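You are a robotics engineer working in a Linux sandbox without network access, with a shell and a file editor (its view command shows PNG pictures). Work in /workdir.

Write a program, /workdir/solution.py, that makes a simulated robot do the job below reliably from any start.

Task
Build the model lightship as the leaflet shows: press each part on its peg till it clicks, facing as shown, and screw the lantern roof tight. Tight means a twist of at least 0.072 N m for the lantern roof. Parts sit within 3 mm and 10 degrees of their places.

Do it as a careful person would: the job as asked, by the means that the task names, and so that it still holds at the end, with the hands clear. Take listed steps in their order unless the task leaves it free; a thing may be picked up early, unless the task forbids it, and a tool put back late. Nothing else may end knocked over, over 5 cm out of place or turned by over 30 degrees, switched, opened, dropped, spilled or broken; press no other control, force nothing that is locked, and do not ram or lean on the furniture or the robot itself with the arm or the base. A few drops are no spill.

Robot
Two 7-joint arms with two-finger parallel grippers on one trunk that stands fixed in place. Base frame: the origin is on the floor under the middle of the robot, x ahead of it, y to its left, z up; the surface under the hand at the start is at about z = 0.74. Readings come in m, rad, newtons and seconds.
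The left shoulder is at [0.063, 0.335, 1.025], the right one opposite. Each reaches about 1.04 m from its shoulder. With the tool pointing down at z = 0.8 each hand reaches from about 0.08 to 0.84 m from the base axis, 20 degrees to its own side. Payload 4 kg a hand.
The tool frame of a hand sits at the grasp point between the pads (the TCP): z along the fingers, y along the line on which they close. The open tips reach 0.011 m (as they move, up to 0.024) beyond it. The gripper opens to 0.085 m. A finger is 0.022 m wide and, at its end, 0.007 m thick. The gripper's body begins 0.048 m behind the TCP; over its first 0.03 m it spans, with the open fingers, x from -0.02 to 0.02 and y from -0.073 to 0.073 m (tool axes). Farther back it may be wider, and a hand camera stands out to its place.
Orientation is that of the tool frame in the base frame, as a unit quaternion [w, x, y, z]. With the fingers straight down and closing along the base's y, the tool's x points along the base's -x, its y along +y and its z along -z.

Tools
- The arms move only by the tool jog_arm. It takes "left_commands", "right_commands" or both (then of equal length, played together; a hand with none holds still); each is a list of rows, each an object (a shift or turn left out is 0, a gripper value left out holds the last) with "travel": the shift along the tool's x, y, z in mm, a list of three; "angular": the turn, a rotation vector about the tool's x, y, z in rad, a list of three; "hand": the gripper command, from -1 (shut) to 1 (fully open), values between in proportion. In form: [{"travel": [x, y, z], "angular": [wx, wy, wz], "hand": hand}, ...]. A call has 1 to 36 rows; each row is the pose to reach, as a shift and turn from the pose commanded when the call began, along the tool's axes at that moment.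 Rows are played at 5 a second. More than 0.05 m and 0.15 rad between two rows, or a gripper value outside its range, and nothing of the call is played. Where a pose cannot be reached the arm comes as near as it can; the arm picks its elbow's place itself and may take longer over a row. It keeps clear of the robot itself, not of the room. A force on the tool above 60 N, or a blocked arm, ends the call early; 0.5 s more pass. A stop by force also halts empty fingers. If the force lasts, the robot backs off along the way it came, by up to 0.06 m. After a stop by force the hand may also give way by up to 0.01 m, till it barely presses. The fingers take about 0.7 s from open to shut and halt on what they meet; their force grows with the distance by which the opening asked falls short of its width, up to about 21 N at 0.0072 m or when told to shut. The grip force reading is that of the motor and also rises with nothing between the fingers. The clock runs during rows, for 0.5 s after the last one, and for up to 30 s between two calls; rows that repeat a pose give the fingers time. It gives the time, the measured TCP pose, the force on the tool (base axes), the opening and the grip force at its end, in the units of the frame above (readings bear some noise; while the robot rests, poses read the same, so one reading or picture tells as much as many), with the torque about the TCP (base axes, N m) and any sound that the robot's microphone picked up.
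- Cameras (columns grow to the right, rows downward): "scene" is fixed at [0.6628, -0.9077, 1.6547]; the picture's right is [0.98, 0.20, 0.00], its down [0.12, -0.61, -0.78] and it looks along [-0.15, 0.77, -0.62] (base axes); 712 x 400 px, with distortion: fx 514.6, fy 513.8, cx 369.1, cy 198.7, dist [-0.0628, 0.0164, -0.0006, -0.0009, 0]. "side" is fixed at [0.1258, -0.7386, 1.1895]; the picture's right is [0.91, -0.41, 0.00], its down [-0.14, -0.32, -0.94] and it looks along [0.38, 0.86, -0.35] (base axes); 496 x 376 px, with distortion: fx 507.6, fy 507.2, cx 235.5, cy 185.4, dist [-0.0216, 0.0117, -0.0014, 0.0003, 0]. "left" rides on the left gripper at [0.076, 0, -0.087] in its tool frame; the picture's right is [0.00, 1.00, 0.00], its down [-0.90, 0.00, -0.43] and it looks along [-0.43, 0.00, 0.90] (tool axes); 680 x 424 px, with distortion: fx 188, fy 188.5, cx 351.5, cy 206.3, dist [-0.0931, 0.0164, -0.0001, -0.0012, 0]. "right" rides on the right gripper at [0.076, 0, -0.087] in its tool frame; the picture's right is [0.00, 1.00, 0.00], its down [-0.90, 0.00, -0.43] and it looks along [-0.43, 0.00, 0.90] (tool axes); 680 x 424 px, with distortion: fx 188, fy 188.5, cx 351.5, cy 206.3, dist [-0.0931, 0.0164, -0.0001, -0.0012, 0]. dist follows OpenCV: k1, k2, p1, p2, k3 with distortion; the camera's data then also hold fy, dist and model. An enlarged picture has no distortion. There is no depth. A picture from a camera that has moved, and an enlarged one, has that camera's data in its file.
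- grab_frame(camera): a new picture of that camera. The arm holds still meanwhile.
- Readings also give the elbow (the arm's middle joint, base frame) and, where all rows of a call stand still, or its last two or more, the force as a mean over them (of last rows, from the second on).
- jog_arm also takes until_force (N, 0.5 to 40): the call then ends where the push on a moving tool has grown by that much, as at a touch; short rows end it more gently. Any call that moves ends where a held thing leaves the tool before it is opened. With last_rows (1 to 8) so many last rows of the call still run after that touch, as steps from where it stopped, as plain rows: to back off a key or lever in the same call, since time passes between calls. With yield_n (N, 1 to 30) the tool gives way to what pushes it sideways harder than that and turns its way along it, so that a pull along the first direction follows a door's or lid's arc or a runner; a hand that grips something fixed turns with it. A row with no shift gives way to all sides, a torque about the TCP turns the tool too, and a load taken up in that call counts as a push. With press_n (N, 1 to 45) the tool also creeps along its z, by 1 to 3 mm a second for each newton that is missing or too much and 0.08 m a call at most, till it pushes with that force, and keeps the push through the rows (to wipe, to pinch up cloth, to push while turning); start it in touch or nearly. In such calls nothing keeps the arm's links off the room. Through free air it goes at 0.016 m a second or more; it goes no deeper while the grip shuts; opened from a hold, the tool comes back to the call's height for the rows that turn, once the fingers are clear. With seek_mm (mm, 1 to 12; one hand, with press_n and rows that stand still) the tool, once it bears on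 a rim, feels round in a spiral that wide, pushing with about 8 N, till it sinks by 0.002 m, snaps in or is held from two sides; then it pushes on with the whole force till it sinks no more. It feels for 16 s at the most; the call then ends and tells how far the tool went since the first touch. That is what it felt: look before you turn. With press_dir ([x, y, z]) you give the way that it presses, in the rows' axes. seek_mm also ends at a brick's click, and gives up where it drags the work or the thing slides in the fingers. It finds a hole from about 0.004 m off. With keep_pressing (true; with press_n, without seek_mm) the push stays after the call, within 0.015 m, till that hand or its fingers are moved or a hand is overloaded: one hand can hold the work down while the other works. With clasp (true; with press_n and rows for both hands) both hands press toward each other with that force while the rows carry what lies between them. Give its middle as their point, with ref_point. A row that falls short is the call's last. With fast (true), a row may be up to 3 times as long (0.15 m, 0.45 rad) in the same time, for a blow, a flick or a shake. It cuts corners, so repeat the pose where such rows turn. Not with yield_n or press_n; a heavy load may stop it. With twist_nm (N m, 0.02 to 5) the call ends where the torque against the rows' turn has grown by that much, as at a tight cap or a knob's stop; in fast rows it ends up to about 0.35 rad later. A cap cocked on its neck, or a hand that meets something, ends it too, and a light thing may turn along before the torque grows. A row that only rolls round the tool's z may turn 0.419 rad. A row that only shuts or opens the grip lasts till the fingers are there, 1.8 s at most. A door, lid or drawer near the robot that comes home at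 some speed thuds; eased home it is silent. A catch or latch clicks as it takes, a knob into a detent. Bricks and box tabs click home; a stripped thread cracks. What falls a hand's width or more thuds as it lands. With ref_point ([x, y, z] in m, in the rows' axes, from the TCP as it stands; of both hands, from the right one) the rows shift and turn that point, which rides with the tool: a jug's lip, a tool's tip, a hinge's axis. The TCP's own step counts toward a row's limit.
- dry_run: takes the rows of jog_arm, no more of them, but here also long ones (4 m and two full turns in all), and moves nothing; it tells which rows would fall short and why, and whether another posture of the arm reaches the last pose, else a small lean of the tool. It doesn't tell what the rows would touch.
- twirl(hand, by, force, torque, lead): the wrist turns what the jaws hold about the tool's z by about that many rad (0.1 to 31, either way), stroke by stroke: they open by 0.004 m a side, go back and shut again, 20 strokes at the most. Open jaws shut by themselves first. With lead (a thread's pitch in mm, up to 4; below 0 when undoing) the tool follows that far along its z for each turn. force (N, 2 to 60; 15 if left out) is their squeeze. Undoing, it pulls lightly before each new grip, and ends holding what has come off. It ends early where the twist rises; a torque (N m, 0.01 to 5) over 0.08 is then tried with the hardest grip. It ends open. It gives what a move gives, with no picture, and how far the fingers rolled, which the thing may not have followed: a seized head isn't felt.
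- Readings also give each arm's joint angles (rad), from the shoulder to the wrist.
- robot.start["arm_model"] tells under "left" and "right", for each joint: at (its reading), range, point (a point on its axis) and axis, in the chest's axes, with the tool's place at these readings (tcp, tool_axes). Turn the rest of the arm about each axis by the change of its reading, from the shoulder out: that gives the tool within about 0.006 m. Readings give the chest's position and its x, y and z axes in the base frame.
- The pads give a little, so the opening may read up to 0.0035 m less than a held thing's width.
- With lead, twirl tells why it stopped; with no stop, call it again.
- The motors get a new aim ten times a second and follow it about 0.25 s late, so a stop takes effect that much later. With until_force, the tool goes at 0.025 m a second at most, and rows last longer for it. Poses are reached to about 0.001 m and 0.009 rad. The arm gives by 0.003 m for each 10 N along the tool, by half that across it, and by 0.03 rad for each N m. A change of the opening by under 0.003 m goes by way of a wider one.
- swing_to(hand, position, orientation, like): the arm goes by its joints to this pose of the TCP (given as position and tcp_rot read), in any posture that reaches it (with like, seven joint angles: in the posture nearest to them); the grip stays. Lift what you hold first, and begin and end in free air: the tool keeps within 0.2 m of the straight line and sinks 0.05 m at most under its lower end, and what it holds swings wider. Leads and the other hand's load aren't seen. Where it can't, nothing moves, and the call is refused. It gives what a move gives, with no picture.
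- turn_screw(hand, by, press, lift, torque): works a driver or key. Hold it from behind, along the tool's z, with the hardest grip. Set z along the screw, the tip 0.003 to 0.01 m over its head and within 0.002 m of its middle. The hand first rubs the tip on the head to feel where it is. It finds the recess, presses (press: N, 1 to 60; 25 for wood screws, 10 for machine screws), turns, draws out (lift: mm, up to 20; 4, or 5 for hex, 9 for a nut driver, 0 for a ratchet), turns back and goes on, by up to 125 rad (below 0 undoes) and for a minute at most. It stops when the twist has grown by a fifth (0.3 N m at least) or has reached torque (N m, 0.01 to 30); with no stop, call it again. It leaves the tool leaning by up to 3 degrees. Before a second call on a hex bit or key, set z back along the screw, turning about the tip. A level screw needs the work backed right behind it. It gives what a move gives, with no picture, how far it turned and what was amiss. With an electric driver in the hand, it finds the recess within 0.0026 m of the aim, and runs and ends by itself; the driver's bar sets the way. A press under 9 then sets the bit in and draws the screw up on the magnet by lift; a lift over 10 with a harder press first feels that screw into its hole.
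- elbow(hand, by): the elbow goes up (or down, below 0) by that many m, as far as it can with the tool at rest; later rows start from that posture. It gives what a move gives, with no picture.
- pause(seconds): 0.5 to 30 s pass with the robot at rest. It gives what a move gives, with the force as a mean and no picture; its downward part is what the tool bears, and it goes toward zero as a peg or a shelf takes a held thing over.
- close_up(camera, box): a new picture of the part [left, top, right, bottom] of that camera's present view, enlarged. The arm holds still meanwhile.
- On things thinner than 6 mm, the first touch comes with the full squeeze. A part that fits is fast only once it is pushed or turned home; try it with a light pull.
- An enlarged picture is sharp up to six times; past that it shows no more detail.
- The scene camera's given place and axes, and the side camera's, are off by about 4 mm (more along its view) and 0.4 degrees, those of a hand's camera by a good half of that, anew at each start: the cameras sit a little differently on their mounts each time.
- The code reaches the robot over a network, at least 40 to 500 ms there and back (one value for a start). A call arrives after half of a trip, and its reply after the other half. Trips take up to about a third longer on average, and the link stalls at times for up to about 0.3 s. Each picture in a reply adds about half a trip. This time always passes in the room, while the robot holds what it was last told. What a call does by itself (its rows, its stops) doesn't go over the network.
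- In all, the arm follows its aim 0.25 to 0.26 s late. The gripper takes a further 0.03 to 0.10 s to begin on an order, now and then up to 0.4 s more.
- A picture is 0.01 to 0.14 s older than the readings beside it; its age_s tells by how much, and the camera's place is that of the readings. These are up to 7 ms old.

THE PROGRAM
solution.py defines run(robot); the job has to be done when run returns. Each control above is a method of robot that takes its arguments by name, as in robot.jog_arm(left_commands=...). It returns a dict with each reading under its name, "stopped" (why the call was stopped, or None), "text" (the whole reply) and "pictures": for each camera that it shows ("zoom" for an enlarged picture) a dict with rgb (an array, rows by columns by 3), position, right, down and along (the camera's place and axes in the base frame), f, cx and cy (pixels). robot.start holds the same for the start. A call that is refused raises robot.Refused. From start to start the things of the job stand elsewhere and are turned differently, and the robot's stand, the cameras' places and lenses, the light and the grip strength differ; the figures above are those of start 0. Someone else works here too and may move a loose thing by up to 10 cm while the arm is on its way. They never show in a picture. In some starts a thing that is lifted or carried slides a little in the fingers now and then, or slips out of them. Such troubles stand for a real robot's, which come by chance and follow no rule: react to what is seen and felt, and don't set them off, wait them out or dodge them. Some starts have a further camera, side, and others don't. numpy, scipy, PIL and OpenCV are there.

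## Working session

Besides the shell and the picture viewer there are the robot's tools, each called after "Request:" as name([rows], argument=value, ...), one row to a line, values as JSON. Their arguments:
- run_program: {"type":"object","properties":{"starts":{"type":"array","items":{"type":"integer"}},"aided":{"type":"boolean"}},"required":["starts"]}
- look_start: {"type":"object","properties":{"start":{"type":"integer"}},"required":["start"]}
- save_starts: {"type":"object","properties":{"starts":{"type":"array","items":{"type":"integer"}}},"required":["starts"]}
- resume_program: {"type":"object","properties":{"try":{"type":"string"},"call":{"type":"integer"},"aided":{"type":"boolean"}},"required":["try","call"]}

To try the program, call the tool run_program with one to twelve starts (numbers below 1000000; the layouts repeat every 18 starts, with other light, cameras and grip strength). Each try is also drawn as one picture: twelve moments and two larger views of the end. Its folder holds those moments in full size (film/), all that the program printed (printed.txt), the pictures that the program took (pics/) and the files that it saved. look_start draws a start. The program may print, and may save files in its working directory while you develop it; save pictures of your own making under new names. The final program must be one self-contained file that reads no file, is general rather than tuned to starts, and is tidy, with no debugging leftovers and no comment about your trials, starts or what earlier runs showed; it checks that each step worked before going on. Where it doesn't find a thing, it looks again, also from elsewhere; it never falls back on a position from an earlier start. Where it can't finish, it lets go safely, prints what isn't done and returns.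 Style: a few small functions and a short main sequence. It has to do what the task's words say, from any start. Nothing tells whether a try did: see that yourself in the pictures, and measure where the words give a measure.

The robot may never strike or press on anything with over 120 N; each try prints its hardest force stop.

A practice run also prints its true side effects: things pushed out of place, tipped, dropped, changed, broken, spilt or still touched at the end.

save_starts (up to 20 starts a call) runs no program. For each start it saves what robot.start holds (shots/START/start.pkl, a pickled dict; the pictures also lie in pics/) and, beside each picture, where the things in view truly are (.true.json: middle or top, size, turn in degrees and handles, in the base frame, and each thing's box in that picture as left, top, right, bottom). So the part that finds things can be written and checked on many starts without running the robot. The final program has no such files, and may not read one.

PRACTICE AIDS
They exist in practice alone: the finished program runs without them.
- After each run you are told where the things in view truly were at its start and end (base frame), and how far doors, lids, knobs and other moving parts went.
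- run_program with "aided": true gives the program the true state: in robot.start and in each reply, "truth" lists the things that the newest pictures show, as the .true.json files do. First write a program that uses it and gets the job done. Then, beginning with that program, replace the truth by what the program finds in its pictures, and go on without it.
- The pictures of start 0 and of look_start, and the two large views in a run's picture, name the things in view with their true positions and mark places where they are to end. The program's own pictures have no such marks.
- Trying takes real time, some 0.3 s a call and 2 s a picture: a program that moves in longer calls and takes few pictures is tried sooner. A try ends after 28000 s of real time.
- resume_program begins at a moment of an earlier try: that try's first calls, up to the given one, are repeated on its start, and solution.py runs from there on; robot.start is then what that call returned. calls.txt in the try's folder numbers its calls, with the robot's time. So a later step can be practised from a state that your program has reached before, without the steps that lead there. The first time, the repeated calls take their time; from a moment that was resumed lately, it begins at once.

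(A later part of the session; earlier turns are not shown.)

```bash
cd /workdir && cat src/c_fit.py src/e_scene.py
```

```text
# ---------------------------------------------------------------- fitting shapes to pictures

# A colour is a stretch of log(red / green), log(yellow / blue) and a range of log brightness.
COLOURS = {
    "black": ((-0.06, 0), (0.02, 0.03), 0, 4.3), "grey": ((0, -0.02), (0.04, 0.12), 4.0, 5.3),
    "white": ((-0.06, 0.02), (0.05, 0.13), 4.3, 6), "brown": ((0, 0), (0.35, 0.6), 0, 4.4),
    "red": ((0.45, 0.3), (1.3, 0.85), 0, 5), "orange": ((0.38, 0.65), (0.56, 1.1), 3.5, 5.2),
    "yellow": ((0.12, 0.7), (0.2, 1.5), 3.3, 5.4), "green": ((-0.6, 0.1), (-1.1, 0.2), 0, 4.6),
    "blue": ((-0.3, -0.42), (-0.6, -0.8), 0, 4.8), "sea": ((-0.12, -0.1), (-0.62, -0.5), 4.0, 5.1),
    "sage": ((-0.2, 0.05), (-0.28, 0.04), 4.0, 5), "tan": ((0.17, 0.52), (0.28, 0.76), 3.4, 4.9),
    "wood": ((0.12, 0.3), (0.22, 0.52), 4.3, 5.4), "mat": ((-0.26, 0.02), (-0.42, -0.03), 3.7, 4.9),
    "glass": ((-0.17, 0), (0.08, 0.22), 3.8, 5.1), "slate": ((-0.12, -0.16), (-0.2, -0.26), 3.9, 4.8)}


class View:
    """An enlarged (undistorted) picture and the pose of the camera that took it."""

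    def __init__(self, picture, mount=np.eye(4)):
        u, _, vt = np.linalg.svd(np.array([picture["right"], picture["down"], picture["along"]], float).T)
        self.given = pose(picture["position"], u @ vt)
        self.camera = self.given @ mount
        self.f, self.centre = picture["f"], np.array([picture["cx"], picture["cy"]])
        self.rgb = np.asarray(picture["rgb"])
        self.size = np.array(self.rgb.shape[1::-1])
        smooth = cv2.GaussianBlur(self.rgb.astype(np.float32), (0, 0), 0.9)
        self.tone = cv2.transform(np.sqrt(smooth / 255), np.array([[1 / 3] * 3, [1, -1, 0], [0.4, 0.4, -0.8]]))
        self.chroma = cv2.transform(np.log(smooth + 10), np.array([[1, -1, 0], [0.5, 0.5, -1], [1 / 3] * 3]))
        self.layers = {}

    @property
    def eye(self):
        return self.camera[:3, 3]

    def pixels(self, points):
        q = apply(inverse(self.camera), points)
        return q[..., :2] / np.maximum(q[..., 2:], 1e-4) * self.f + self.centre

    def on_plane(self, pixels, z):
        q = (np.asarray(pixels, float) - self.centre) / self.f
        ray = np.concatenate([q, np.ones_like(q[..., :1])], -1) @ self.camera[:3, :3].T
        return self.eye + ray * ((z - self.eye[2]) / ray[..., 2:])

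    def scale(self, point):
        """Pixels to a metre at that point."""
        return self.f / max(apply(inverse(self.camera), point)[2], 0.01)

    def shows(self, pixels, margin=2):
        return ((pixels > margin) & (pixels < self.size - 1 - margin)).all(-1)

    def coloured(self, colour):
        """How like that colour each pixel is, from 0 to 1."""
        a, b, dark, bright = map(np.float32, COLOURS[colour])
        off, light = self.chroma[..., :2] - a, self.chroma[..., 2]
        off = off - (off @ (b - a) / np.sum((b - a) ** 2)).clip(0, 1)[..., None] * (b - a)
        return 1 / (1 + (np.sum(off ** 2, -1) / 0.1 ** 2 + (light - light.clip(dark, bright)) ** 2 / 0.25 ** 2) ** 2)

    def layer(self, name, shrink):
        """A colour's map, or that of the edges' directions (as doubled angles), at a smaller size."""
        if (name, shrink) not in self.layers:
            image = self.tone if name == "edges" else self.coloured(name)
            image = cv2.resize(image, None, fx=1 / shrink, fy=1 / shrink, interpolation=cv2.INTER_AREA)
            if name == "edges":
                x, y = (cv2.Sobel(image, -1, *order, scale=1 / 8) for order in ((1, 0), (0, 1)))
                xx, yy, xy = (x * x).sum(2), (y * y).sum(2), (x * y).sum(2)
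                image = cv2.GaussianBlur(np.dstack([xx - yy, 2 * xy]) / (xx + yy + 0.018 ** 2)[..., None], (0, 0), 0.6)
            self.layers[name, shrink] = image
        return self.layers[name, shrink]

    def probe(self, name, points, shifts, grain):
        """That layer at each of the points under each of the shifts."""
        shrink = 2 ** (round(2 * np.log2(max(grain * self.scale(points[0]), 1))) / 2)
        x, y, z = (np.add.outer(a, b, dtype=np.float32) for a, b in zip(
            apply(inverse(self.camera), points).T, self.camera[:3, :3].T @ shifts.T))
        u, v = (c / z * float(self.f / shrink) + float((m + 0.5) / shrink - 0.5) for c, m in zip((x, y), self.centre))
        return cv2.remap(self.layer(name, shrink), u, v, cv2.INTER_LINEAR)


def sample(image, pixels):
    pixels = pixels.astype(np.float32)
    return cv2.remap(image, pixels[..., 0], pixels[..., 1], cv2.INTER_LINEAR, borderMode=cv2.BORDER_REPLICATE)


def in_sight(view, shape, T, rows, covers, most):
    """Those of the rows (which begin with a point of the shape) that the view shows."""
    rows = thinned(rows[view.shows(view.pixels(apply(T, rows[:, :3])))], 3 * most)
    for cover, place, grow in [(shape, T, -0.15 * MM)] + [(cover, place, 0.5 * MM) for cover, place in covers]:
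        rows = rows[~cover.hides(apply(inverse(place) @ T, rows[:, :3]), apply(inverse(place), view.eye), grow)]
    return thinned(rows, most)


def seen_edges(view, shape, T, covers=(), most=500):
    return in_sight(view, shape, T, shape.outline(apply(inverse(T), view.eye)), covers, most)


def drawn(view, edges, T):
    """Those edge points in the base frame, as pixels, and their normals in the picture."""
    points = apply(T, edges[:, :3])
    pixels = view.pixels(points)
    ahead = view.pixels(apply(T, edges[:, :3] + MM * edges[:, 3:])) - pixels
    return points, pixels, ahead[:, ::-1] * [1, -1] / np.linalg.norm(ahead, axis=1, keepdims=True)


def edge_offsets(view, pixels, normals, reach):
    """How far along each normal the picture's nearest clear edge lies, and how clear it is (0 to 1)."""
    steps = np.arange(-np.ceil(reach) - 2, np.ceil(reach) + 3)
    along = normals[:, None, ::-1] * [1, -1]
    lines = pixels[:, None] + steps[:, None] * normals[:, None]
    tone = sum(sample(view.tone, lines + k * along) for k in (-1.2, 0, 1.2)) / 3
    slope = np.linalg.norm(tone[:, 2:] - tone[:, :-2], axis=2) / 2
    before, here, after = slope[:, :-2], slope[:, 1:-1], slope[:, 2:]
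    merit = here / (here + 0.03) * (here >= np.maximum(before, after)) * np.exp(-(steps[2:-2] / reach) ** 2)
    best = np.arange(len(pixels)), merit.argmax(1)
    bend = np.minimum(before[best] - 2 * here[best] + after[best], -1e-9)
    offsets = steps[2:-2][best[1]] + np.clip((before[best] - after[best]) / (2 * bend), -0.5, 0.5)
    return offsets, (merit[best] > 0) * here[best] ** 2 / (here[best] ** 2 + 0.008 ** 2)


def evidence(view, edges, T, reach):
    """Normal equations for the shift and turn that would lay the edges on the picture's, and each edge's weight."""
    if not len(edges):
        return np.zeros((6, 6)), np.zeros(6), np.zeros(0)
    points, pixels, normals = drawn(view, edges, T)
    scale = view.scale(points.mean(0))
    reach = max(reach * scale, 2.0)
    offsets, clear = edge_offsets(view, pixels, normals, reach)
    weights = clear / (1 + (offsets / (0.45 * reach)) ** 2) ** 2
    q = apply(inverse(view.camera), points)
    pushes = np.c_[normals, -np.sum(normals * q[:, :2] / q[:, 2:], axis=1)] * view.f / q[:, 2:] @ view.camera[:3, :3].T
    J = np.c_[pushes, np.cross(points - T[:3, 3], pushes)]
    noise = max(0.4 * MM * scale, 1.0)
    return J.T * weights @ J / noise ** 2, J.T @ (weights * offsets) / noise ** 2, weights


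def difference(T, start):
    return np.r_[T[:3, 3] - start[:3, 3], rotvec(T @ inverse(start))]


def leeway(shift, turn, axes=np.eye(3)):
    """How firmly a pose is known, from its likely shifts (mm) and turns (rad) along those axes."""
    both = np.kron(np.eye(2), axes)
    return both @ np.diag(np.r_[np.multiply(shift, MM), turn] ** -2.0) @ both.T


def standing(turn=0.5):
    return leeway((10, 10, 0.02), (1e-4, 1e-4, turn))


def fit(views, shape, T, firmness, covers=(), reach=1.5 * MM):
    """Move a shape onto the edges in the views."""
    start = T
    for spans in np.geomspace(reach, 0.25 * MM, 9).reshape(3, 3):
        seen = [seen_edges(view, shape, T, covers) for view in views]
        for span in spans:
            H, g = firmness, firmness @ difference(start, T)
            for view, edges in zip(views, seen):
                more = evidence(view, edges, T, span)
                H, g = H + more[0], g + more[1]
            T = nudged(T, np.linalg.solve(H, g))
    return T


def support(view, shape, T, covers=()):
    """The share of the shape's edges that the view bears out."""
    weights = evidence(view, seen_edges(view, shape, T, covers), T, 0.3 * MM)[2]
    return weights.sum() / max(len(weights), 30)


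# ---------------------------------------------------------------- searching pictures for shapes

def edge_match(views, shape, T, shifts, grain, covers):
    """How well the pictures' edges follow the shape's under each shift."""
    total, count = np.zeros(len(shifts)), 0
    for view in views:
        points, _, (a, b) = *(found := drawn(view, seen_edges(view, shape, T, covers, 120), T))[:2], found[2].T
        if len(points):
            doubled = np.float32([a * a - b * b, 2 * a * b]).T
            total += (view.probe("edges", points, shifts, grain) @ doubled[:, :, None]).sum(0)[:, 0]
            count += len(points)
    return total.clip(0) / max(count, 30)


def colour_match(views, shape, T, shifts, grain, covers):
    """How much of the shape has its own colour in the pictures under each shift."""
    total, count = np.zeros(len(shifts)), 0
    for view in views:
        faces = in_sight(view, shape, T, shape.faces(apply(inverse(T), view.eye)), covers, 60)
        for index in np.unique(faces[:, 6]):
            points = apply(T, faces[faces[:, 6] == index, :3])
            total += view.probe(shape.colours[int(index)], points, shifts, grain).sum(0)
        count += len(faces)
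    return total / max(count, 1)


def match(views, shape, T, shifts, grain, covers=()):
    colours = colour_match(views, shape, T, shifts, grain, covers)
    return colours * (0.1 + edge_match(views, shape, T, shifts, grain, covers)) if colours.max() > 0.3 else 0.1 * colours


def lattice(*reaches, step):
    """Points a step apart that reach that far each way along x, y and z."""
    axes = [np.arange(-(reach // step), reach // step + 1) * step for reach in (*reaches, 0)[:3]]
    return np.stack(np.meshgrid(*axes), -1).reshape(-1, 3)


def sweep(views, shape, T, reach, turn, covers=(), axes=np.eye(3)):
    """The best match within that reach along the axes and that turn about the upright, from coarse to fine."""
    step = max(reach) / 12
    while True:
        step = max(step, 0.5 * MM)
        shifts = lattice(*reach, step=step) @ axes.T
        count = min(int(np.ceil(turn * shape.spread / (2 * step))), 12)
        poses = [nudged(T, np.r_[0, 0, 0, 0, 0, yaw]) for yaw in np.linspace(-turn, turn, 2 * count + 1)]
        scores = np.array([match(views, shape, turned, shifts, 0.7 * step, covers) for turned in poses])
        i, k = np.unravel_index(scores.argmax(), scores.shape)
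        T = nudged(poses[i], np.r_[shifts[k], 0, 0, 0])
        if step == 0.5 * MM:
            return T
        reach, turn, step = np.minimum(reach, 2.1 * step), turn / max(count, 2), step / 2.5


def likeness(views, shape, T, covers=()):
    """How well the pictures bear the shape out at that pose."""
    return match(views, shape, T, np.zeros((1, 3)), 0.6 * MM, covers)[0]


def facing_views(views, point):
    """The three views that show the point nearest to their middle."""
    offsets = np.array([np.abs(view.pixels(point) / view.size - 0.5).max() for view in views])
    return [views[i] for i in np.argsort(offsets)[:3] if offsets[i] < 0.46]


def search(views, shape, stances, middle, reach, possible, covers=(), most=5):
    """The likeliest poses of the shape at the possible spots round that middle, each with its likeness.

    Stances are its ways to stand, as poses over the base frame's origin.
    """
    step = max(2 * MM, shape.spread / 9)
    tile, rows = lattice(16.5 * step, 16.5 * step, step=step), []
    for centre in middle + lattice(*np.add(reach, 16 * step), step=33 * step):
        shifts = tile[possible(centre + tile)]
        seen = facing_views(views, centre + apply(stances[0], shape.middle))[:2]
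        for i, stance in enumerate(stances if seen and len(shifts) else ()):
            scores = match(seen, shape, pose(centre) @ stance, shifts, 0.7 * step, covers)
            if i == 0 and scores.max() < 0.03:
                break
            rows += [(scores[k], i, *(centre + shifts[k])) for k in np.argsort(-scores)[:40]]
    rows, found = np.array(sorted(rows, reverse=True)).reshape(-1, 5), []
    around = 2.2 * shape.spread * np.array([upright((0, 0, 0), a)[:3, 0] for a in np.arange(8) * np.pi / 4])
    while len(rows) and len(found) < most:
        T = pose(rows[0, 2:]) @ stances[int(rows[0, 1])]
        seen, turn = facing_views(views, apply(T, shape.middle)), 0.3 * (len(stances) > 1)
        T = fit(seen, shape, sweep(seen, shape, T, (3 * step,) * 2, turn, covers), standing(turn + 1e-4), covers, MM)
        found.append((likeness(seen, shape, T, covers) * (1 - colour_match(seen, shape, T, around, step, covers).mean()), T))
        rows = rows[np.linalg.norm(rows[:, 2:] - rows[0, 2:], axis=1) > 0.8 * shape.spread + 5 * MM]
    return sorted(found, key=itemgetter(0), reverse=True)


# ---------------------------------------------------------------- what stands where

MIDDLE, REACH, CELL = np.array([0.6, 0.1, 0]), (0.42, 0.56), 6 * MM


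@dataclass(eq=False)
class Thing:
    shape: Shape
    pose: np.ndarray
    kind: Kind = None

    def box(self, margin):
        """The corners of a box round it."""
        return apply(self.pose, list(product(*zip(self.shape.low - margin, self.shape.high + margin))))

    def points(self):
        return apply(self.pose, np.vstack([self.shape.skin[:, :3], self.shape.edges[::3, :3]]))

    def stands_on(self, spots, margin):
        """Which of the spots on the table it takes up."""
        outline = ConvexHull(apply(self.pose, self.shape.corners)[:, :2]).equations
        return (spots[..., :2] @ outline[:, :2].T + outline[:, 2]).max(-1) < margin


def standing_ways(kind):
    foot = TABLE + (RACK.high[2] if kind is MAST else 0)
    return [upright((0, 0, foot), yaw) for yaw in np.arange(0, kind.period - 0.01, np.pi / 12)] or [upright((0, 0, foot))]


def locate(views, shape, guesses, reach, turn):
    """The pose of a large thing on the table, from rough guesses at it."""
    poses = [fit(views, shape, sweep(views, shape, guess, reach, turn), standing()) for guess in guesses]
    return max(poses, key=lambda T: likeness(views, shape, T))


class Scene:
    """The ship as built so far, the loose parts, and all else that is in the way."""

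    def __init__(self, views):
        guesses = [upright(MIDDLE + [0, 0, TABLE], yaw) for yaw in (-np.pi / 2, np.pi / 2)]
        self.ship = Thing(HULL, locate(views, HULL, guesses, (0.2, 0.2), np.pi / 2))
        behind = upright(self.ship.pose[:3, 3] + [0.12, 0, 0])
        self.leaflet = Thing(LEAFLET, locate(views, LEAFLET, [behind], (0.08, 0.12), 0.4))
        self.parts, self.racks = [], []
        self.map_table(views)

    def map_table(self, views):
        """Find where the table is bare, and put up points for the walls, cards and boxes that bound it."""
        shifts = lattice(*REACH, step=CELL)
        cells = (MIDDLE + shifts).reshape(len(np.unique(shifts[:, 1])), -1, 3)
        bare = np.max([view.probe(colour, np.array([MIDDLE + [0, 0, TABLE]]), shifts, CELL / 2)[0]
                       for view in views for colour in ("wood", "mat", "slate")], 0).reshape(cells.shape[:2]) > 0.6
        blocked = cv2.morphologyEx(np.uint8(~bare), cv2.MORPH_CLOSE, np.ones((3, 3)))
        self.blocked = cv2.morphologyEx(blocked, cv2.MORPH_OPEN, np.ones((9, 9))) > 0
        self.blocked |= self.leaflet.stands_on(cells, 0)
        near, self.wall = cells[~self.blocked, 0].min(), cells[~self.blocked, 1].max()
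        things = self.blocked & (cells[..., 0] > near + 0.03) & ~self.leaflet.stands_on(cells, 0.025)
        count, labels, sizes, _ = cv2.connectedComponentsWithStats(np.uint8(things))
        tall = things & (sizes[labels, cv2.CC_STAT_WIDTH] * CELL > 0.16)
        rim = things & ~cv2.erode(np.uint8(things), np.ones((3, 3))).astype(bool)
        layers = [cells[rim & (tall | (z < 0.09))] + [0, 0, TABLE + z] for z in np.arange(0, 0.45, 0.01)]
        self.clutter = np.vstack(layers + [cells[things & ~tall] + [0, 0, TABLE + 0.085]])

    def vacant(self, spots, margin=4 * MM, but=None):
        """Which of the spots are on the table and not taken up by anything known."""
        column, row = (np.round((spots - MIDDLE)[:, :2] / CELL) + np.array(self.blocked.shape[::-1]) // 2).astype(int).T
        vacant = ~self.blocked[row.clip(0, len(self.blocked) - 1), column.clip(0, self.blocked.shape[1] - 1)]
        for thing in self.things(but):
            if vacant.any() and np.linalg.norm((spots - thing.pose[:3, 3])[:, :2], axis=1).min() < 2 * thing.shape.radius + margin:
                vacant &= ~thing.stands_on(spots, margin)
        return vacant

    def things(self, but=None):
        return [thing for thing in [self.ship, self.leaflet, *self.parts] if thing is not but]

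    def obstacles(self, but=None):
        points = np.vstack([self.clutter] + [thing.points() for thing in self.things(but) + self.racks])
        return points[np.unique((points / (3 * MM)).round() @ [1e6, 1e3, 1], return_index=True)[1]]

    def covers(self, but=None):
        return [(thing.shape, thing.pose) for thing in self.things(but)]

    def build(self, part, place):
        self.parts.remove(part)
        self.ship.shape = Shape(*self.ship.shape.solids, *shifted(part.shape.solids, place))
```

```bash
cd /workdir && cat src/d_hand.py src/f_plan.py exp1.py dev.py
```

```text
# ---------------------------------------------------------------- moving a hand

UPPER_ARM, FOREARM, WRIST_TO_TCP, FULL_OPENING = 0.421, 0.314, 0.309, 0.085


def pointing(heading, tilt=0.0):
    """The tool pointing down with its camera toward the heading, the fingers tilted that way."""
    return Rotation.from_euler("ZXY", [heading, np.pi, tilt]).as_matrix()


def raised(T, by):
    return pose(T[:3, 3] + [0, 0, by], T[:3, :3])


class Hand:
    """One arm with its gripper and camera."""

    def __init__(self, robot, side):
        self.robot, self.side = robot, side
        self.shoulder = np.array(robot.start["chest position"]) + robot.start["arm_model"][side]["point"][1]
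        self.note(robot.start)
        self.lens = robot.start["pictures"][side]
        self.camera = inverse(self.tool) @ View(self.lens).camera
        self.mount = np.eye(4)

    def note(self, reply):
        w, x, y, z = reply[self.side + "_tcp_rot"]
        self.tool = pose(reply[self.side + "_position"], Rotation.from_quat([x, y, z, w]).as_matrix())
        self.opening, self.reply = reply[self.side + "_opening"], reply
        return reply

    def fingers(self):
        return fingers(round(self.opening / MM)), self.tool

    def bearing(self, tool):
        """The direction from the shoulder to the wrist, and the wrist's offset from the shoulder."""
        arm = apply(tool, [0, 0, -WRIST_TO_TCP]) - self.shoulder
        return np.arctan2(arm[1], arm[0]), arm

    def strain(self, tool):
        """How near the arm, with its elbow up, is to a limit in this pose: 1 and more is out of reach."""
        bearing, arm = self.bearing(tool)
        span = np.linalg.norm(arm)
        bend = np.arccos(np.clip((FOREARM ** 2 + span ** 2 - UPPER_ARM ** 2) / (2 * FOREARM * span), -1, 1))
        forearm = Rotation.from_euler("ZY", [bearing, bend - np.arcsin(arm[2] / span)]).as_matrix()
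        x, y, z = (forearm.T @ tool[:3, :3]).T
        flex, twist = np.arccos(z[0]), np.arctan2(z[1], -z[2])
        roll = np.arctan2(y[0], x[0])
        return max(abs(span - 0.495) / 0.232, abs(flex - 1.05) / 0.92, abs(twist) / 1.3, abs(roll) / 2.75)

    def between(self, a, b, step=45 * MM):
        """Poses along the straight way from a to b; the wrist rolls the way round that it can."""
        ends = []
        for T in (a, b):
            axis = np.cross([0, 0, -1], T[:3, 2])
            lean = axis / np.sinc(np.arccos(np.clip(-T[2, 2], -1, 1)) / np.pi)
            bearing = self.bearing(T)[0]
            ends.append(np.r_[T[:3, 3], lean, bearing + wrap(yaw_of(pose(turn=-lean) @ T) - bearing)])
        change = ends[1] - ends[0]
        count = int(max(np.linalg.norm(change[:3]) / step, np.linalg.norm(change[3:]) / 0.14)) + 1
        return [pose(p[:3], p[3:6]) @ pose(turn=pointing(p[6])) for p in np.linspace(*ends, count + 1)[1:]]

    def play(self, poses, opening=None, **options):
        """Go through the poses, a row each; returns why the arm stopped early, or None."""
        grip = {} if opening is None else {"hand": float(np.clip(2 * opening / FULL_OPENING - 1, -1, 1))}
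        for first in range(0, len(poses), 21):
            steps = [inverse(self.tool) @ T for T in poses[first:first + 21]]
            rows = [{"travel": (T[:3, 3] / MM).tolist(), "angular": rotvec(T).tolist(), **grip} for T in steps]
            if self.note(self.robot.jog_arm(**{self.side + "_commands": rows}, **options))["stopped"]:
                return self.reply["stopped"]
        return None

    def move(self, *targets, opening=None, step=45 * MM, **options):
        poses = []
        for a, b in zip((self.tool, *targets), targets):
            poses += self.between(a, b, step) + [b]
        return self.play(poses, opening, **options)

    def settle(self, target, within=0.3 * MM, point=(0, 0, 0)):
        """Correct the pose until that point of the tool stands where it should."""
        for _ in range(4):
            if np.linalg.norm(apply(self.tool, point) - apply(target, point)) < within:
                break
            self.move(target)

    def grip(self, opening):
        self.play([self.tool], opening)

    def look(self, points):
        """An enlarged picture that takes in the points."""
        lens = self.lens
        q = apply(inverse(self.tool @ self.camera @ self.mount), points)
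        q = (q[:, :2] / q[:, 2:].clip(0.02)).clip(-1.6, 1.6)
        r2 = (q ** 2).sum(1, keepdims=True)
        pixels = q * (1 + lens["dist"][0] * r2 + lens["dist"][1] * r2 ** 2) * lens["f"] + [lens["cx"], lens["cy"]]
        size = np.array(lens["rgb"].shape[1::-1])
        half = size * np.clip((np.ptp(pixels, axis=0) / size).max(), 1 / 6, 0.9) / 2
        middle = ((pixels.min(0) + pixels.max(0)) / 2).clip(half, size - 1 - half)
        box = np.r_[middle - half, middle + half].round().astype(int).tolist()
        return View(self.robot.close_up(camera=self.side, box=box)["pictures"]["zoom"], self.mount)


# ---------------------------------------------------------------- choosing grips and ways

SAFE_HEIGHT = TABLE + 0.125


@dataclass(eq=False)
class Grasp:
    """A way to hold a part: the tool's pose in the part's frame."""
    hand: Hand
    tool: np.ndarray
    width: float
    opening: float
    cost: float


def grasps(kind, hands, tilts):
    for hand, (rank, (closing, width, middle)), side, height, tilt, spare in product(
            hands, enumerate(kind.grips), (90, -90) if kind.period else (90,), kind.heights, tilts, (14, 7)):
        turn = pointing(np.radians(closing + side), tilt)
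        tip = turn @ [8 * np.sin(tilt), 0, 5] + middle * upright((0, 0, 0), np.radians(closing))[:3, 0]
        tip[2] = height + 11 * abs(np.sin(tilt))
        cost = 3 * rank + 12 * abs(tilt) + 0.1 * (height - kind.heights[0]) + 0.2 * (14 - spare)
        yield Grasp(hand, pose(tip * MM - turn[:, 2] * tip_of(width * MM), turn), width * MM, (width + spare) * MM, cost)


def alike(kind, T):
    """The poses in which the part stands just as it does at T."""
    return [T @ pose(turn=(0, 0, yaw)) for yaw in np.arange(0, 6.28, kind.period or np.pi / 12)]


def room(tool, opening, points):
    """How far the hand, in this pose, keeps from the points."""
    local = apply(inverse(tool), points)
    local = local[(np.abs(local[:, :2]) < 0.13).all(1) & (local[:, 2] < 0.05)]
    return min(fingers(round(opening / MM)).gap(local), WRIST.gap(local))


def best_stance(grasp, poses, points, rise):
    """Of the part's poses, the one at which this grasp is easiest, and its cost."""
    strains = [max(grasp.hand.strain(raised(T @ grasp.tool, z)) for z in (0, rise)) for T in poses]
    points = points[(points[:, 2] > poses[0][2, 3] + MM) & (np.abs(points[:, :2] - poses[0][:2, 3]) < 0.35).all(1)]
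    best = np.inf, None
    for i in np.argsort(strains):
        tool = poses[i] @ grasp.tool
        cost = 3 * strains[i] ** 8 + 0.3 * abs(wrap(yaw_of(tool) - grasp.hand.bearing(tool)[0]))
        if strains[i] < 1 and cost < best[0]:
            gap = min(room(raised(tool, z), grasp.opening, points) for z in (0, 15 * MM, 40 * MM))
            cost += max(0, 9 - gap / MM) ** 2 * 0.2 if gap > MM else np.inf
            best = min(best, (cost, poses[i]), key=itemgetter(0))
    return best


def plan_move(hands, kind, start, goals, points):
    """The cheapest grasp for taking a part from its start to one of the goals: cost, grasp, start and goal."""
    best = np.inf, None, None, None
    for grasp in sorted(grasps(kind, hands, np.radians(range(-40, 41, 8))), key=attrgetter("cost")):
        if grasp.cost >= best[0]:
            break
        pick = best_stance(grasp, alike(kind, start), points, 0.07)
        if grasp.cost + pick[0] < best[0]:
            place = best_stance(grasp, goals, points, 0.05)
            best = min(best, (grasp.cost + pick[0] + place[0], grasp, pick[1], place[1]), key=itemgetter(0))
    return best


def travel(hand, target, points, load=np.zeros((0, 3)), opening=None):
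    """Go to the target over everything that is in the way, with the load (points in the tool's frame)."""
    body = np.vstack([fingers(round(hand.opening / MM)).corners, load])
    heading = hand.bearing(target)[0]
    inside = pose([0.42, (hand.tool[1, 3] + target[1, 3]) / 2, 0], pointing(heading))
    for stops, height in product(([], [inside]), SAFE_HEIGHT + np.arange(0, 0.15, 0.02)):
        way = [raised(T, max(0, height - apply(T, body)[:, 2].min())) for T in [hand.tool, *stops, target]]
        poses = [T for a, b in zip(way, way[1:]) for T in hand.between(a, b, 20 * MM)]
        tall = points[points[:, 2] > height - 12 * MM]
        if all(hand.strain(T) < 1.03 and room(T, hand.opening, tall) > 8 * MM
               and not (np.linalg.norm(tall[:, None] - thinned(apply(T, body), 40), axis=2) < 14 * MM).any()
               for T in poses[:-1]):
            break
    else:
        print("no clear way")
    return hand.move(*way, target, opening=opening)

import pickle, time, traceback
LOG=[]
def keep(tag,hand,view,**kw):
    LOG.append(dict(tag=tag,side=hand.side,pic=dict(rgb=view.rgb,position=view.given[:3,3],right=view.given[:3,0],down=view.given[:3,1],along=view.given[:3,2],f=view.f,cx=view.centre[0],cy=view.centre[1]),mount=hand.mount,tool=hand.tool,opening=hand.opening,t=hand.reply['t'],truth=hand.reply.get('truth'),**kw))
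    return view
def mm(x): return np.round(np.asarray(x)*1e3,1).tolist()
def park(hand):
    s=1 if hand.side=='left' else -1
    return pose([0.41,0.33 if s>0 else -0.40,1.08],pointing(0))
NAMES={'ship funnel':'funnel'}
def run(robot):
    t0=time.time()
    try: main(robot)
    except Exception: print(traceback.format_exc())
    pickle.dump(LOG,open('log.pkl','wb')); print('real',time.time()-t0)
def main(robot):
    kinds={k.name:k for k,_,_ in STEPS}
    truth=robot.start['truth']
    hands=[Hand(robot,'left'),Hand(robot,'right')]
    scene=Scene(upright([*truth[0]['centre'][:2],TABLE],np.radians(truth[0]['yaw'])))
    for t in truth[1:]+[dict(name='buoy',centre=[0.4098,-0.1968],yaw=0,foot_top_z=[.74]),dict(name='mast',centre=[0.555,-0.19],yaw=0,foot_top_z=[.746])]:
        k=kinds[NAMES.get(t['name'],t['name'])]
        scene.parts.append(Thing(k.shape,upright([*t['centre'][:2],t['foot_top_z'][0]],np.radians(t['yaw'])),k))
    u,w=np.meshgrid(np.linspace(0,1,60),np.linspace(0,1,40))
    scene.clutter=np.r_[np.stack([.687-.032*u+.15*w,.355-.427*u-.01*w,.74+.265*w],-1).reshape(-1,3),np.stack([.2+.7*u,.53+0*u,.74+.4*w],-1).reshape(-1,3),np.stack([.57+.08*u,-.285+0*u,.74+.07*w],-1).reshape(-1,3)]
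    for h in hands[::-1]:
        s=1 if h.side=='left' else -1
        h.note(robot.swing_to(hand=h.side,position=park(h)[:3,3].tolist(),orientation=[0,1,0,0],like=[0.4 if s>0 else 0.1,0.2,0.4 if s>0 else 0,1.6,0,1.35,0]))
        print(h.reply[h.side+'_joint angles'],h.reply[h.side+'_elbow'])
    for h in hands:
        views=[]; s=1 if h.side=='left' else -1
        for x,hd in ((-140,0),(-140,1.4),(-100,-1.4),(-20,0),(60,0),(130,0),(150,-1.2*s)):
            P=apply(scene.ship.pose,np.array([x*s,0,50])*MM)
            T=pose(P+[0,0,.10]-pointing(hd)@[.05,0,0],pointing(hd))
            if h.strain(T)>1: print('skip',x,hd); continue
            travel(h,T,scene.obstacles())
            views.append(keep('cal',h,h.look(P+np.array([[.06,.06,0],[-.06,.06,0],[.06,-.06,0],[-.06,-.06,0]])@pose(turn=(0,0,hd))[:3,:3].T)))
        scene.ship.pose,h.mount=calibrate(views,scene.ship.pose)
        print(h.side,mm(scene.ship.pose[:3,3]),np.degrees(yaw_of(scene.ship.pose)),mm(h.mount[:3,3]),mm(rotvec(h.mount)),h.reply['t'])
        travel(h,park(h),scene.obstacles())
    active=None
    for n,(kind,place,peg) in enumerate(STEPS):
        seat=scene.ship.pose@pose(np.array(place)*MM)
        t1=time.time()
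        plans=[(plan_move(hands,kind,p.pose,alike(kind,seat),scene.obstacles(p)),p) for p in scene.parts if p.kind is kind]
        (cost,g,start,goal),part=min(plans,key=lambda x:x[0][0])
        if g is None: print('==',kind.name,'no plan'); continue
        h=g.hand; spin=inverse(seat)@goal
        print('==',n,kind.name,h.side,'cost',round(cost,1),'tilt',round(np.degrees(np.pi-lean_of(g.tool))),'w',mm(g.width),mm(g.opening),'head',round(np.degrees(yaw_of(start@g.tool))),round(np.degrees(yaw_of(goal@g.tool))),'plan s',round(time.time()-t1,1),'t',h.reply['t'])
        if active is not None and active is not h: travel(active,park(active),scene.obstacles())
        active=h; part.pose=start; pts=scene.obstacles(part)
        travel(h,raised(start@g.tool,0.05+max(0,kind.shape.high[2]-kind.heights[0]*MM-.03)),scene.obstacles(),opening=g.opening)
        v=keep('pre',h,h.look(part.box(12*MM)),kind=kind.name,pose=part.pose)
        cov=[h.fingers()]
        part.pose=fit([v],kind.shape,sweep(v,kind.shape,part.pose,4*MM,cov),standing(0.3 if kind.period else 1e-4),cov)
        LOG[-1]['fit']=part.pose
        print(' seen',mm(part.pose[:3,3]-start[:3,3]),round(np.degrees(wrap(yaw_of(part.pose)-yaw_of(start))),1),'sup',round(support(v,kind.shape,part.pose,cov),2),'open',mm(h.opening),'elbow',h.reply[h.side+'_elbow'])
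        T=part.pose@g.tool
        h.move(raised(T,0.02),T,step=15*MM); e=difference(T,h.tool); h.settle(T)
        print(' arrive',mm(e),'->',mm(difference(T,h.tool)[:3]),h.reply[h.side+'_wrist_force'])
        h.grip(0)
        print(' grip',mm(h.opening),h.reply[h.side+'_finger_force'],h.reply[h.side+'_wrist_force'],mm(difference(T,h.tool)[:3]))
        v=keep('grip',h,h.look(part.box(4*MM)),kind=kind.name,pose=part.pose); cov=[h.fingers()]
        p2=fit([v],kind.shape,part.pose,standing(0.1 if kind.period else 1e-4),cov); LOG[-1]['fit']=p2
        print(' in grip',mm((inverse(h.tool)@p2)[:3,3]),'planned',mm(inverse(g.tool)[:3,3]),round(np.degrees(wrap(yaw_of(p2)-yaw_of(part.pose))),1),'sup',round(support(v,kind.shape,p2,cov),2))
        held=inverse(h.tool)@p2
        h.move(raised(h.tool,0.02),step=10*MM)
        hover=raised(goal,(peg+25)*MM)@inverse(held)
        travel(h,hover,pts,apply(held,kind.shape.corners))
        part.pose=h.tool@held
        v=keep('hover',h,h.look(np.vstack([part.box(4*MM),Thing(kind.shape,goal).box(15*MM)[::2]])),kind=kind.name,pose=part.pose,ship=scene.ship.pose,n=n); cov=[h.fingers()]
        p3=fit([v],kind.shape,part.pose,leeway((1,.3,.05),(.005,.005,.03 if kind.period else 1e-4),h.tool[:3,:3]),cov)
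        ship=fit([v],scene.ship.shape,scene.ship.pose,leeway((2,2,.05),(1e-4,1e-4,.002)),cov+[(kind.shape,p3)])
        LOG[-1].update(fit=p3,shipfit=ship)
        print(' hover part',mm(h.tool[:3,:3].T@(p3[:3,3]-part.pose[:3,3])),round(np.degrees(wrap(yaw_of(p3)-yaw_of(part.pose))),1),'sup',round(support(v,kind.shape,p3,cov),2),'seat',mm(apply(ship,np.array(place)*MM)-goal[:3,3]),'sup',round(support(v,scene.ship.shape,ship,cov+[(kind.shape,p3)]),2),'open',mm(h.opening))
        held=inverse(h.tool)@p3; scene.ship.pose=ship
        goal=ship@pose(np.array(place)*MM)@spin
        T=raised(goal,(peg+2)*MM)@inverse(held)
        h.move(T,step=15*MM); e=difference(T,h.tool); h.settle(T,0.25*MM,held[:3,3])
        def rel(): return mm((h.tool@held)[:3,3]-goal[:3,3])
        def say(w): print(' ',w,'rel',rel(),'F',h.reply[h.side+'_wrist_force'],'M',h.reply[h.side+'_moment'],'open',mm(h.opening),'t',h.reply['t'],'stopped:',h.reply['stopped'],'|',{k:v for k,v in h.reply.items() if not k.startswith(('left','right','chest')) and k not in('t','text','stopped','truth','pictures')})
        print(' arrive',mm(e)); say('above')
        h.move(raised(T,-(peg+5)*MM),step=2*MM,until_force=3); say('touch')
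        if n==0: print(h.reply['text'])
        down=(h.tool[:3,:3].T@[0,0,-1]).tolist()
        if kind is ROOF:
            h.play([h.tool]*5,press_n=4); say('press')
            keep('on',h,h.look(Thing(kind.shape,goal).box(10*MM)),kind=kind.name,pose=h.tool@held)
            for k in range(4):
                h.note(robot.twirl(hand=h.side,by=2*np.pi,force=15,torque=0.1,lead=1.5)); say('twirl'); print(h.reply['text'][:300])
                keep('twirl',h,h.look(Thing(kind.shape,goal).box(10*MM)),kind=kind.name,pose=h.tool@held)
                if h.reply['stopped']: break
        else:
            h.play([h.tool]*3,press_n=15,seek_mm=3,press_dir=down); say('seek')
            if n==0: print(h.reply['text'])
            h.play([h.tool]*6,press_n=25,press_dir=down); say('press')
            keep('on',h,h.look(Thing(kind.shape,goal).box(10*MM)),kind=kind.name,pose=h.tool@held)
            h.move(raised(h.tool,3*MM),step=MM,until_force=4); say('pull')
        h.grip(g.width+8*MM)
        h.move(raised(h.tool,0.05+max(0,kind.shape.high[2]-kind.heights[0]*MM-.03)),step=15*MM)
        v=keep('after',h,h.look(Thing(kind.shape,goal).box(12*MM)),kind=kind.name,pose=goal)
        p4=fit([v],kind.shape,goal,leeway((2,2,.05),(1e-4,1e-4,.2 if kind.period else 1e-4)),[h.fingers()]); LOG[-1]['fit']=p4
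        print(' after',mm(p4[:3,3]-goal[:3,3]),round(support(v,kind.shape,p4,[h.fingers()]),2))
        scene.build(part,place)
        pickle.dump(LOG,open('log.pkl','wb'))
    travel(active,park(active),scene.obstacles())
import glob,pickle,json,os,sys,time
from PIL import Image
for f in sorted(glob.glob('/workdir/src/*.py')): exec(compile(open(f).read(),f,'exec'))
np.set_printoptions(suppress=True,linewidth=200,precision=3)
def draw(view,items,covers=(),up=1):
    im=cv2.resize(view.rgb,None,fx=up,fy=up,interpolation=cv2.INTER_CUBIC) if up!=1 else view.rgb.copy()
    for k,(shape,T) in enumerate(items):
        _,px,nn=drawn(view,seen_edges(view,shape,T,covers,1500),T)
        for p in px: cv2.circle(im,tuple(int(v) for v in ((p+.5)*up-.5)*16),14,[(255,0,255),(0,255,255),(255,255,0)][k%3],-1,cv2.LINE_AA,4)
    return im
def sheet(ims,out='/workdir/v/t.png',cols=3,scale=1):
    ims=[cv2.resize(i,None,fx=scale,fy=scale,interpolation=cv2.INTER_AREA) if scale!=1 else i for i in ims]
    h=max(i.shape[0] for i in ims); w=max(i.shape[1] for i in ims)
    W=np.zeros((h*((len(ims)+cols-1)//cols),w*cols,3),'u1')
    for k,i in enumerate(ims): W[h*(k//cols):h*(k//cols)+i.shape[0],w*(k%cols):w*(k%cols)+i.shape[1]]=i
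    Image.fromarray(W).save(out)
def L(f): return pickle.load(open(f,'rb'))
def orthoim(v,x,y,z,half,S,yaw=0):
    n=np.arange(-int(half[0]/S),int(half[0]/S)+1)*S; m=np.arange(-int(half[1]/S),int(half[1]/S)+1)*S
    X,Y=np.meshgrid(n,-m)
    P=apply(upright((x,y,z),yaw),np.stack([X,Y,0*X],-1))
    px=v.pixels(P).astype('f4')
    return cv2.remap(v.rgb,px[...,0],px[...,1],cv2.INTER_CUBIC)
def grid(im,S,step=0.005):
    im=im.copy(); h,w=im.shape[:2]; cx,cy=(w-1)/2,(h-1)/2
    for k in range(-100,101):
        x=int(round(cx+k*step/S)); y=int(round(cy-k*step/S))
        if 0<=x<w:
            im[:,x]=im[:,x]*0.7+(75 if k%2==0 else 30)
            if k%2==0: cv2.putText(im,str(round(k*step*1000)),(x+2,12),0,0.38,(255,255,0))
        if 0<=y<h:
            im[y]=im[y]*0.7+(75 if k%2==0 else 30)
            if k%2==0: cv2.putText(im,str(round(k*step*1000)),(2,y-2),0,0.38,(255,255,0))
    return im
M0L=pose(np.array([-1.341,-2.235,0.185])*1e-3,np.array([-3.765,0.059,3.417])*1e-3)
def D(s): return L(glob.glob(f'/workdir/runs/01[12]_start{s}/data.pkl')[0])
```

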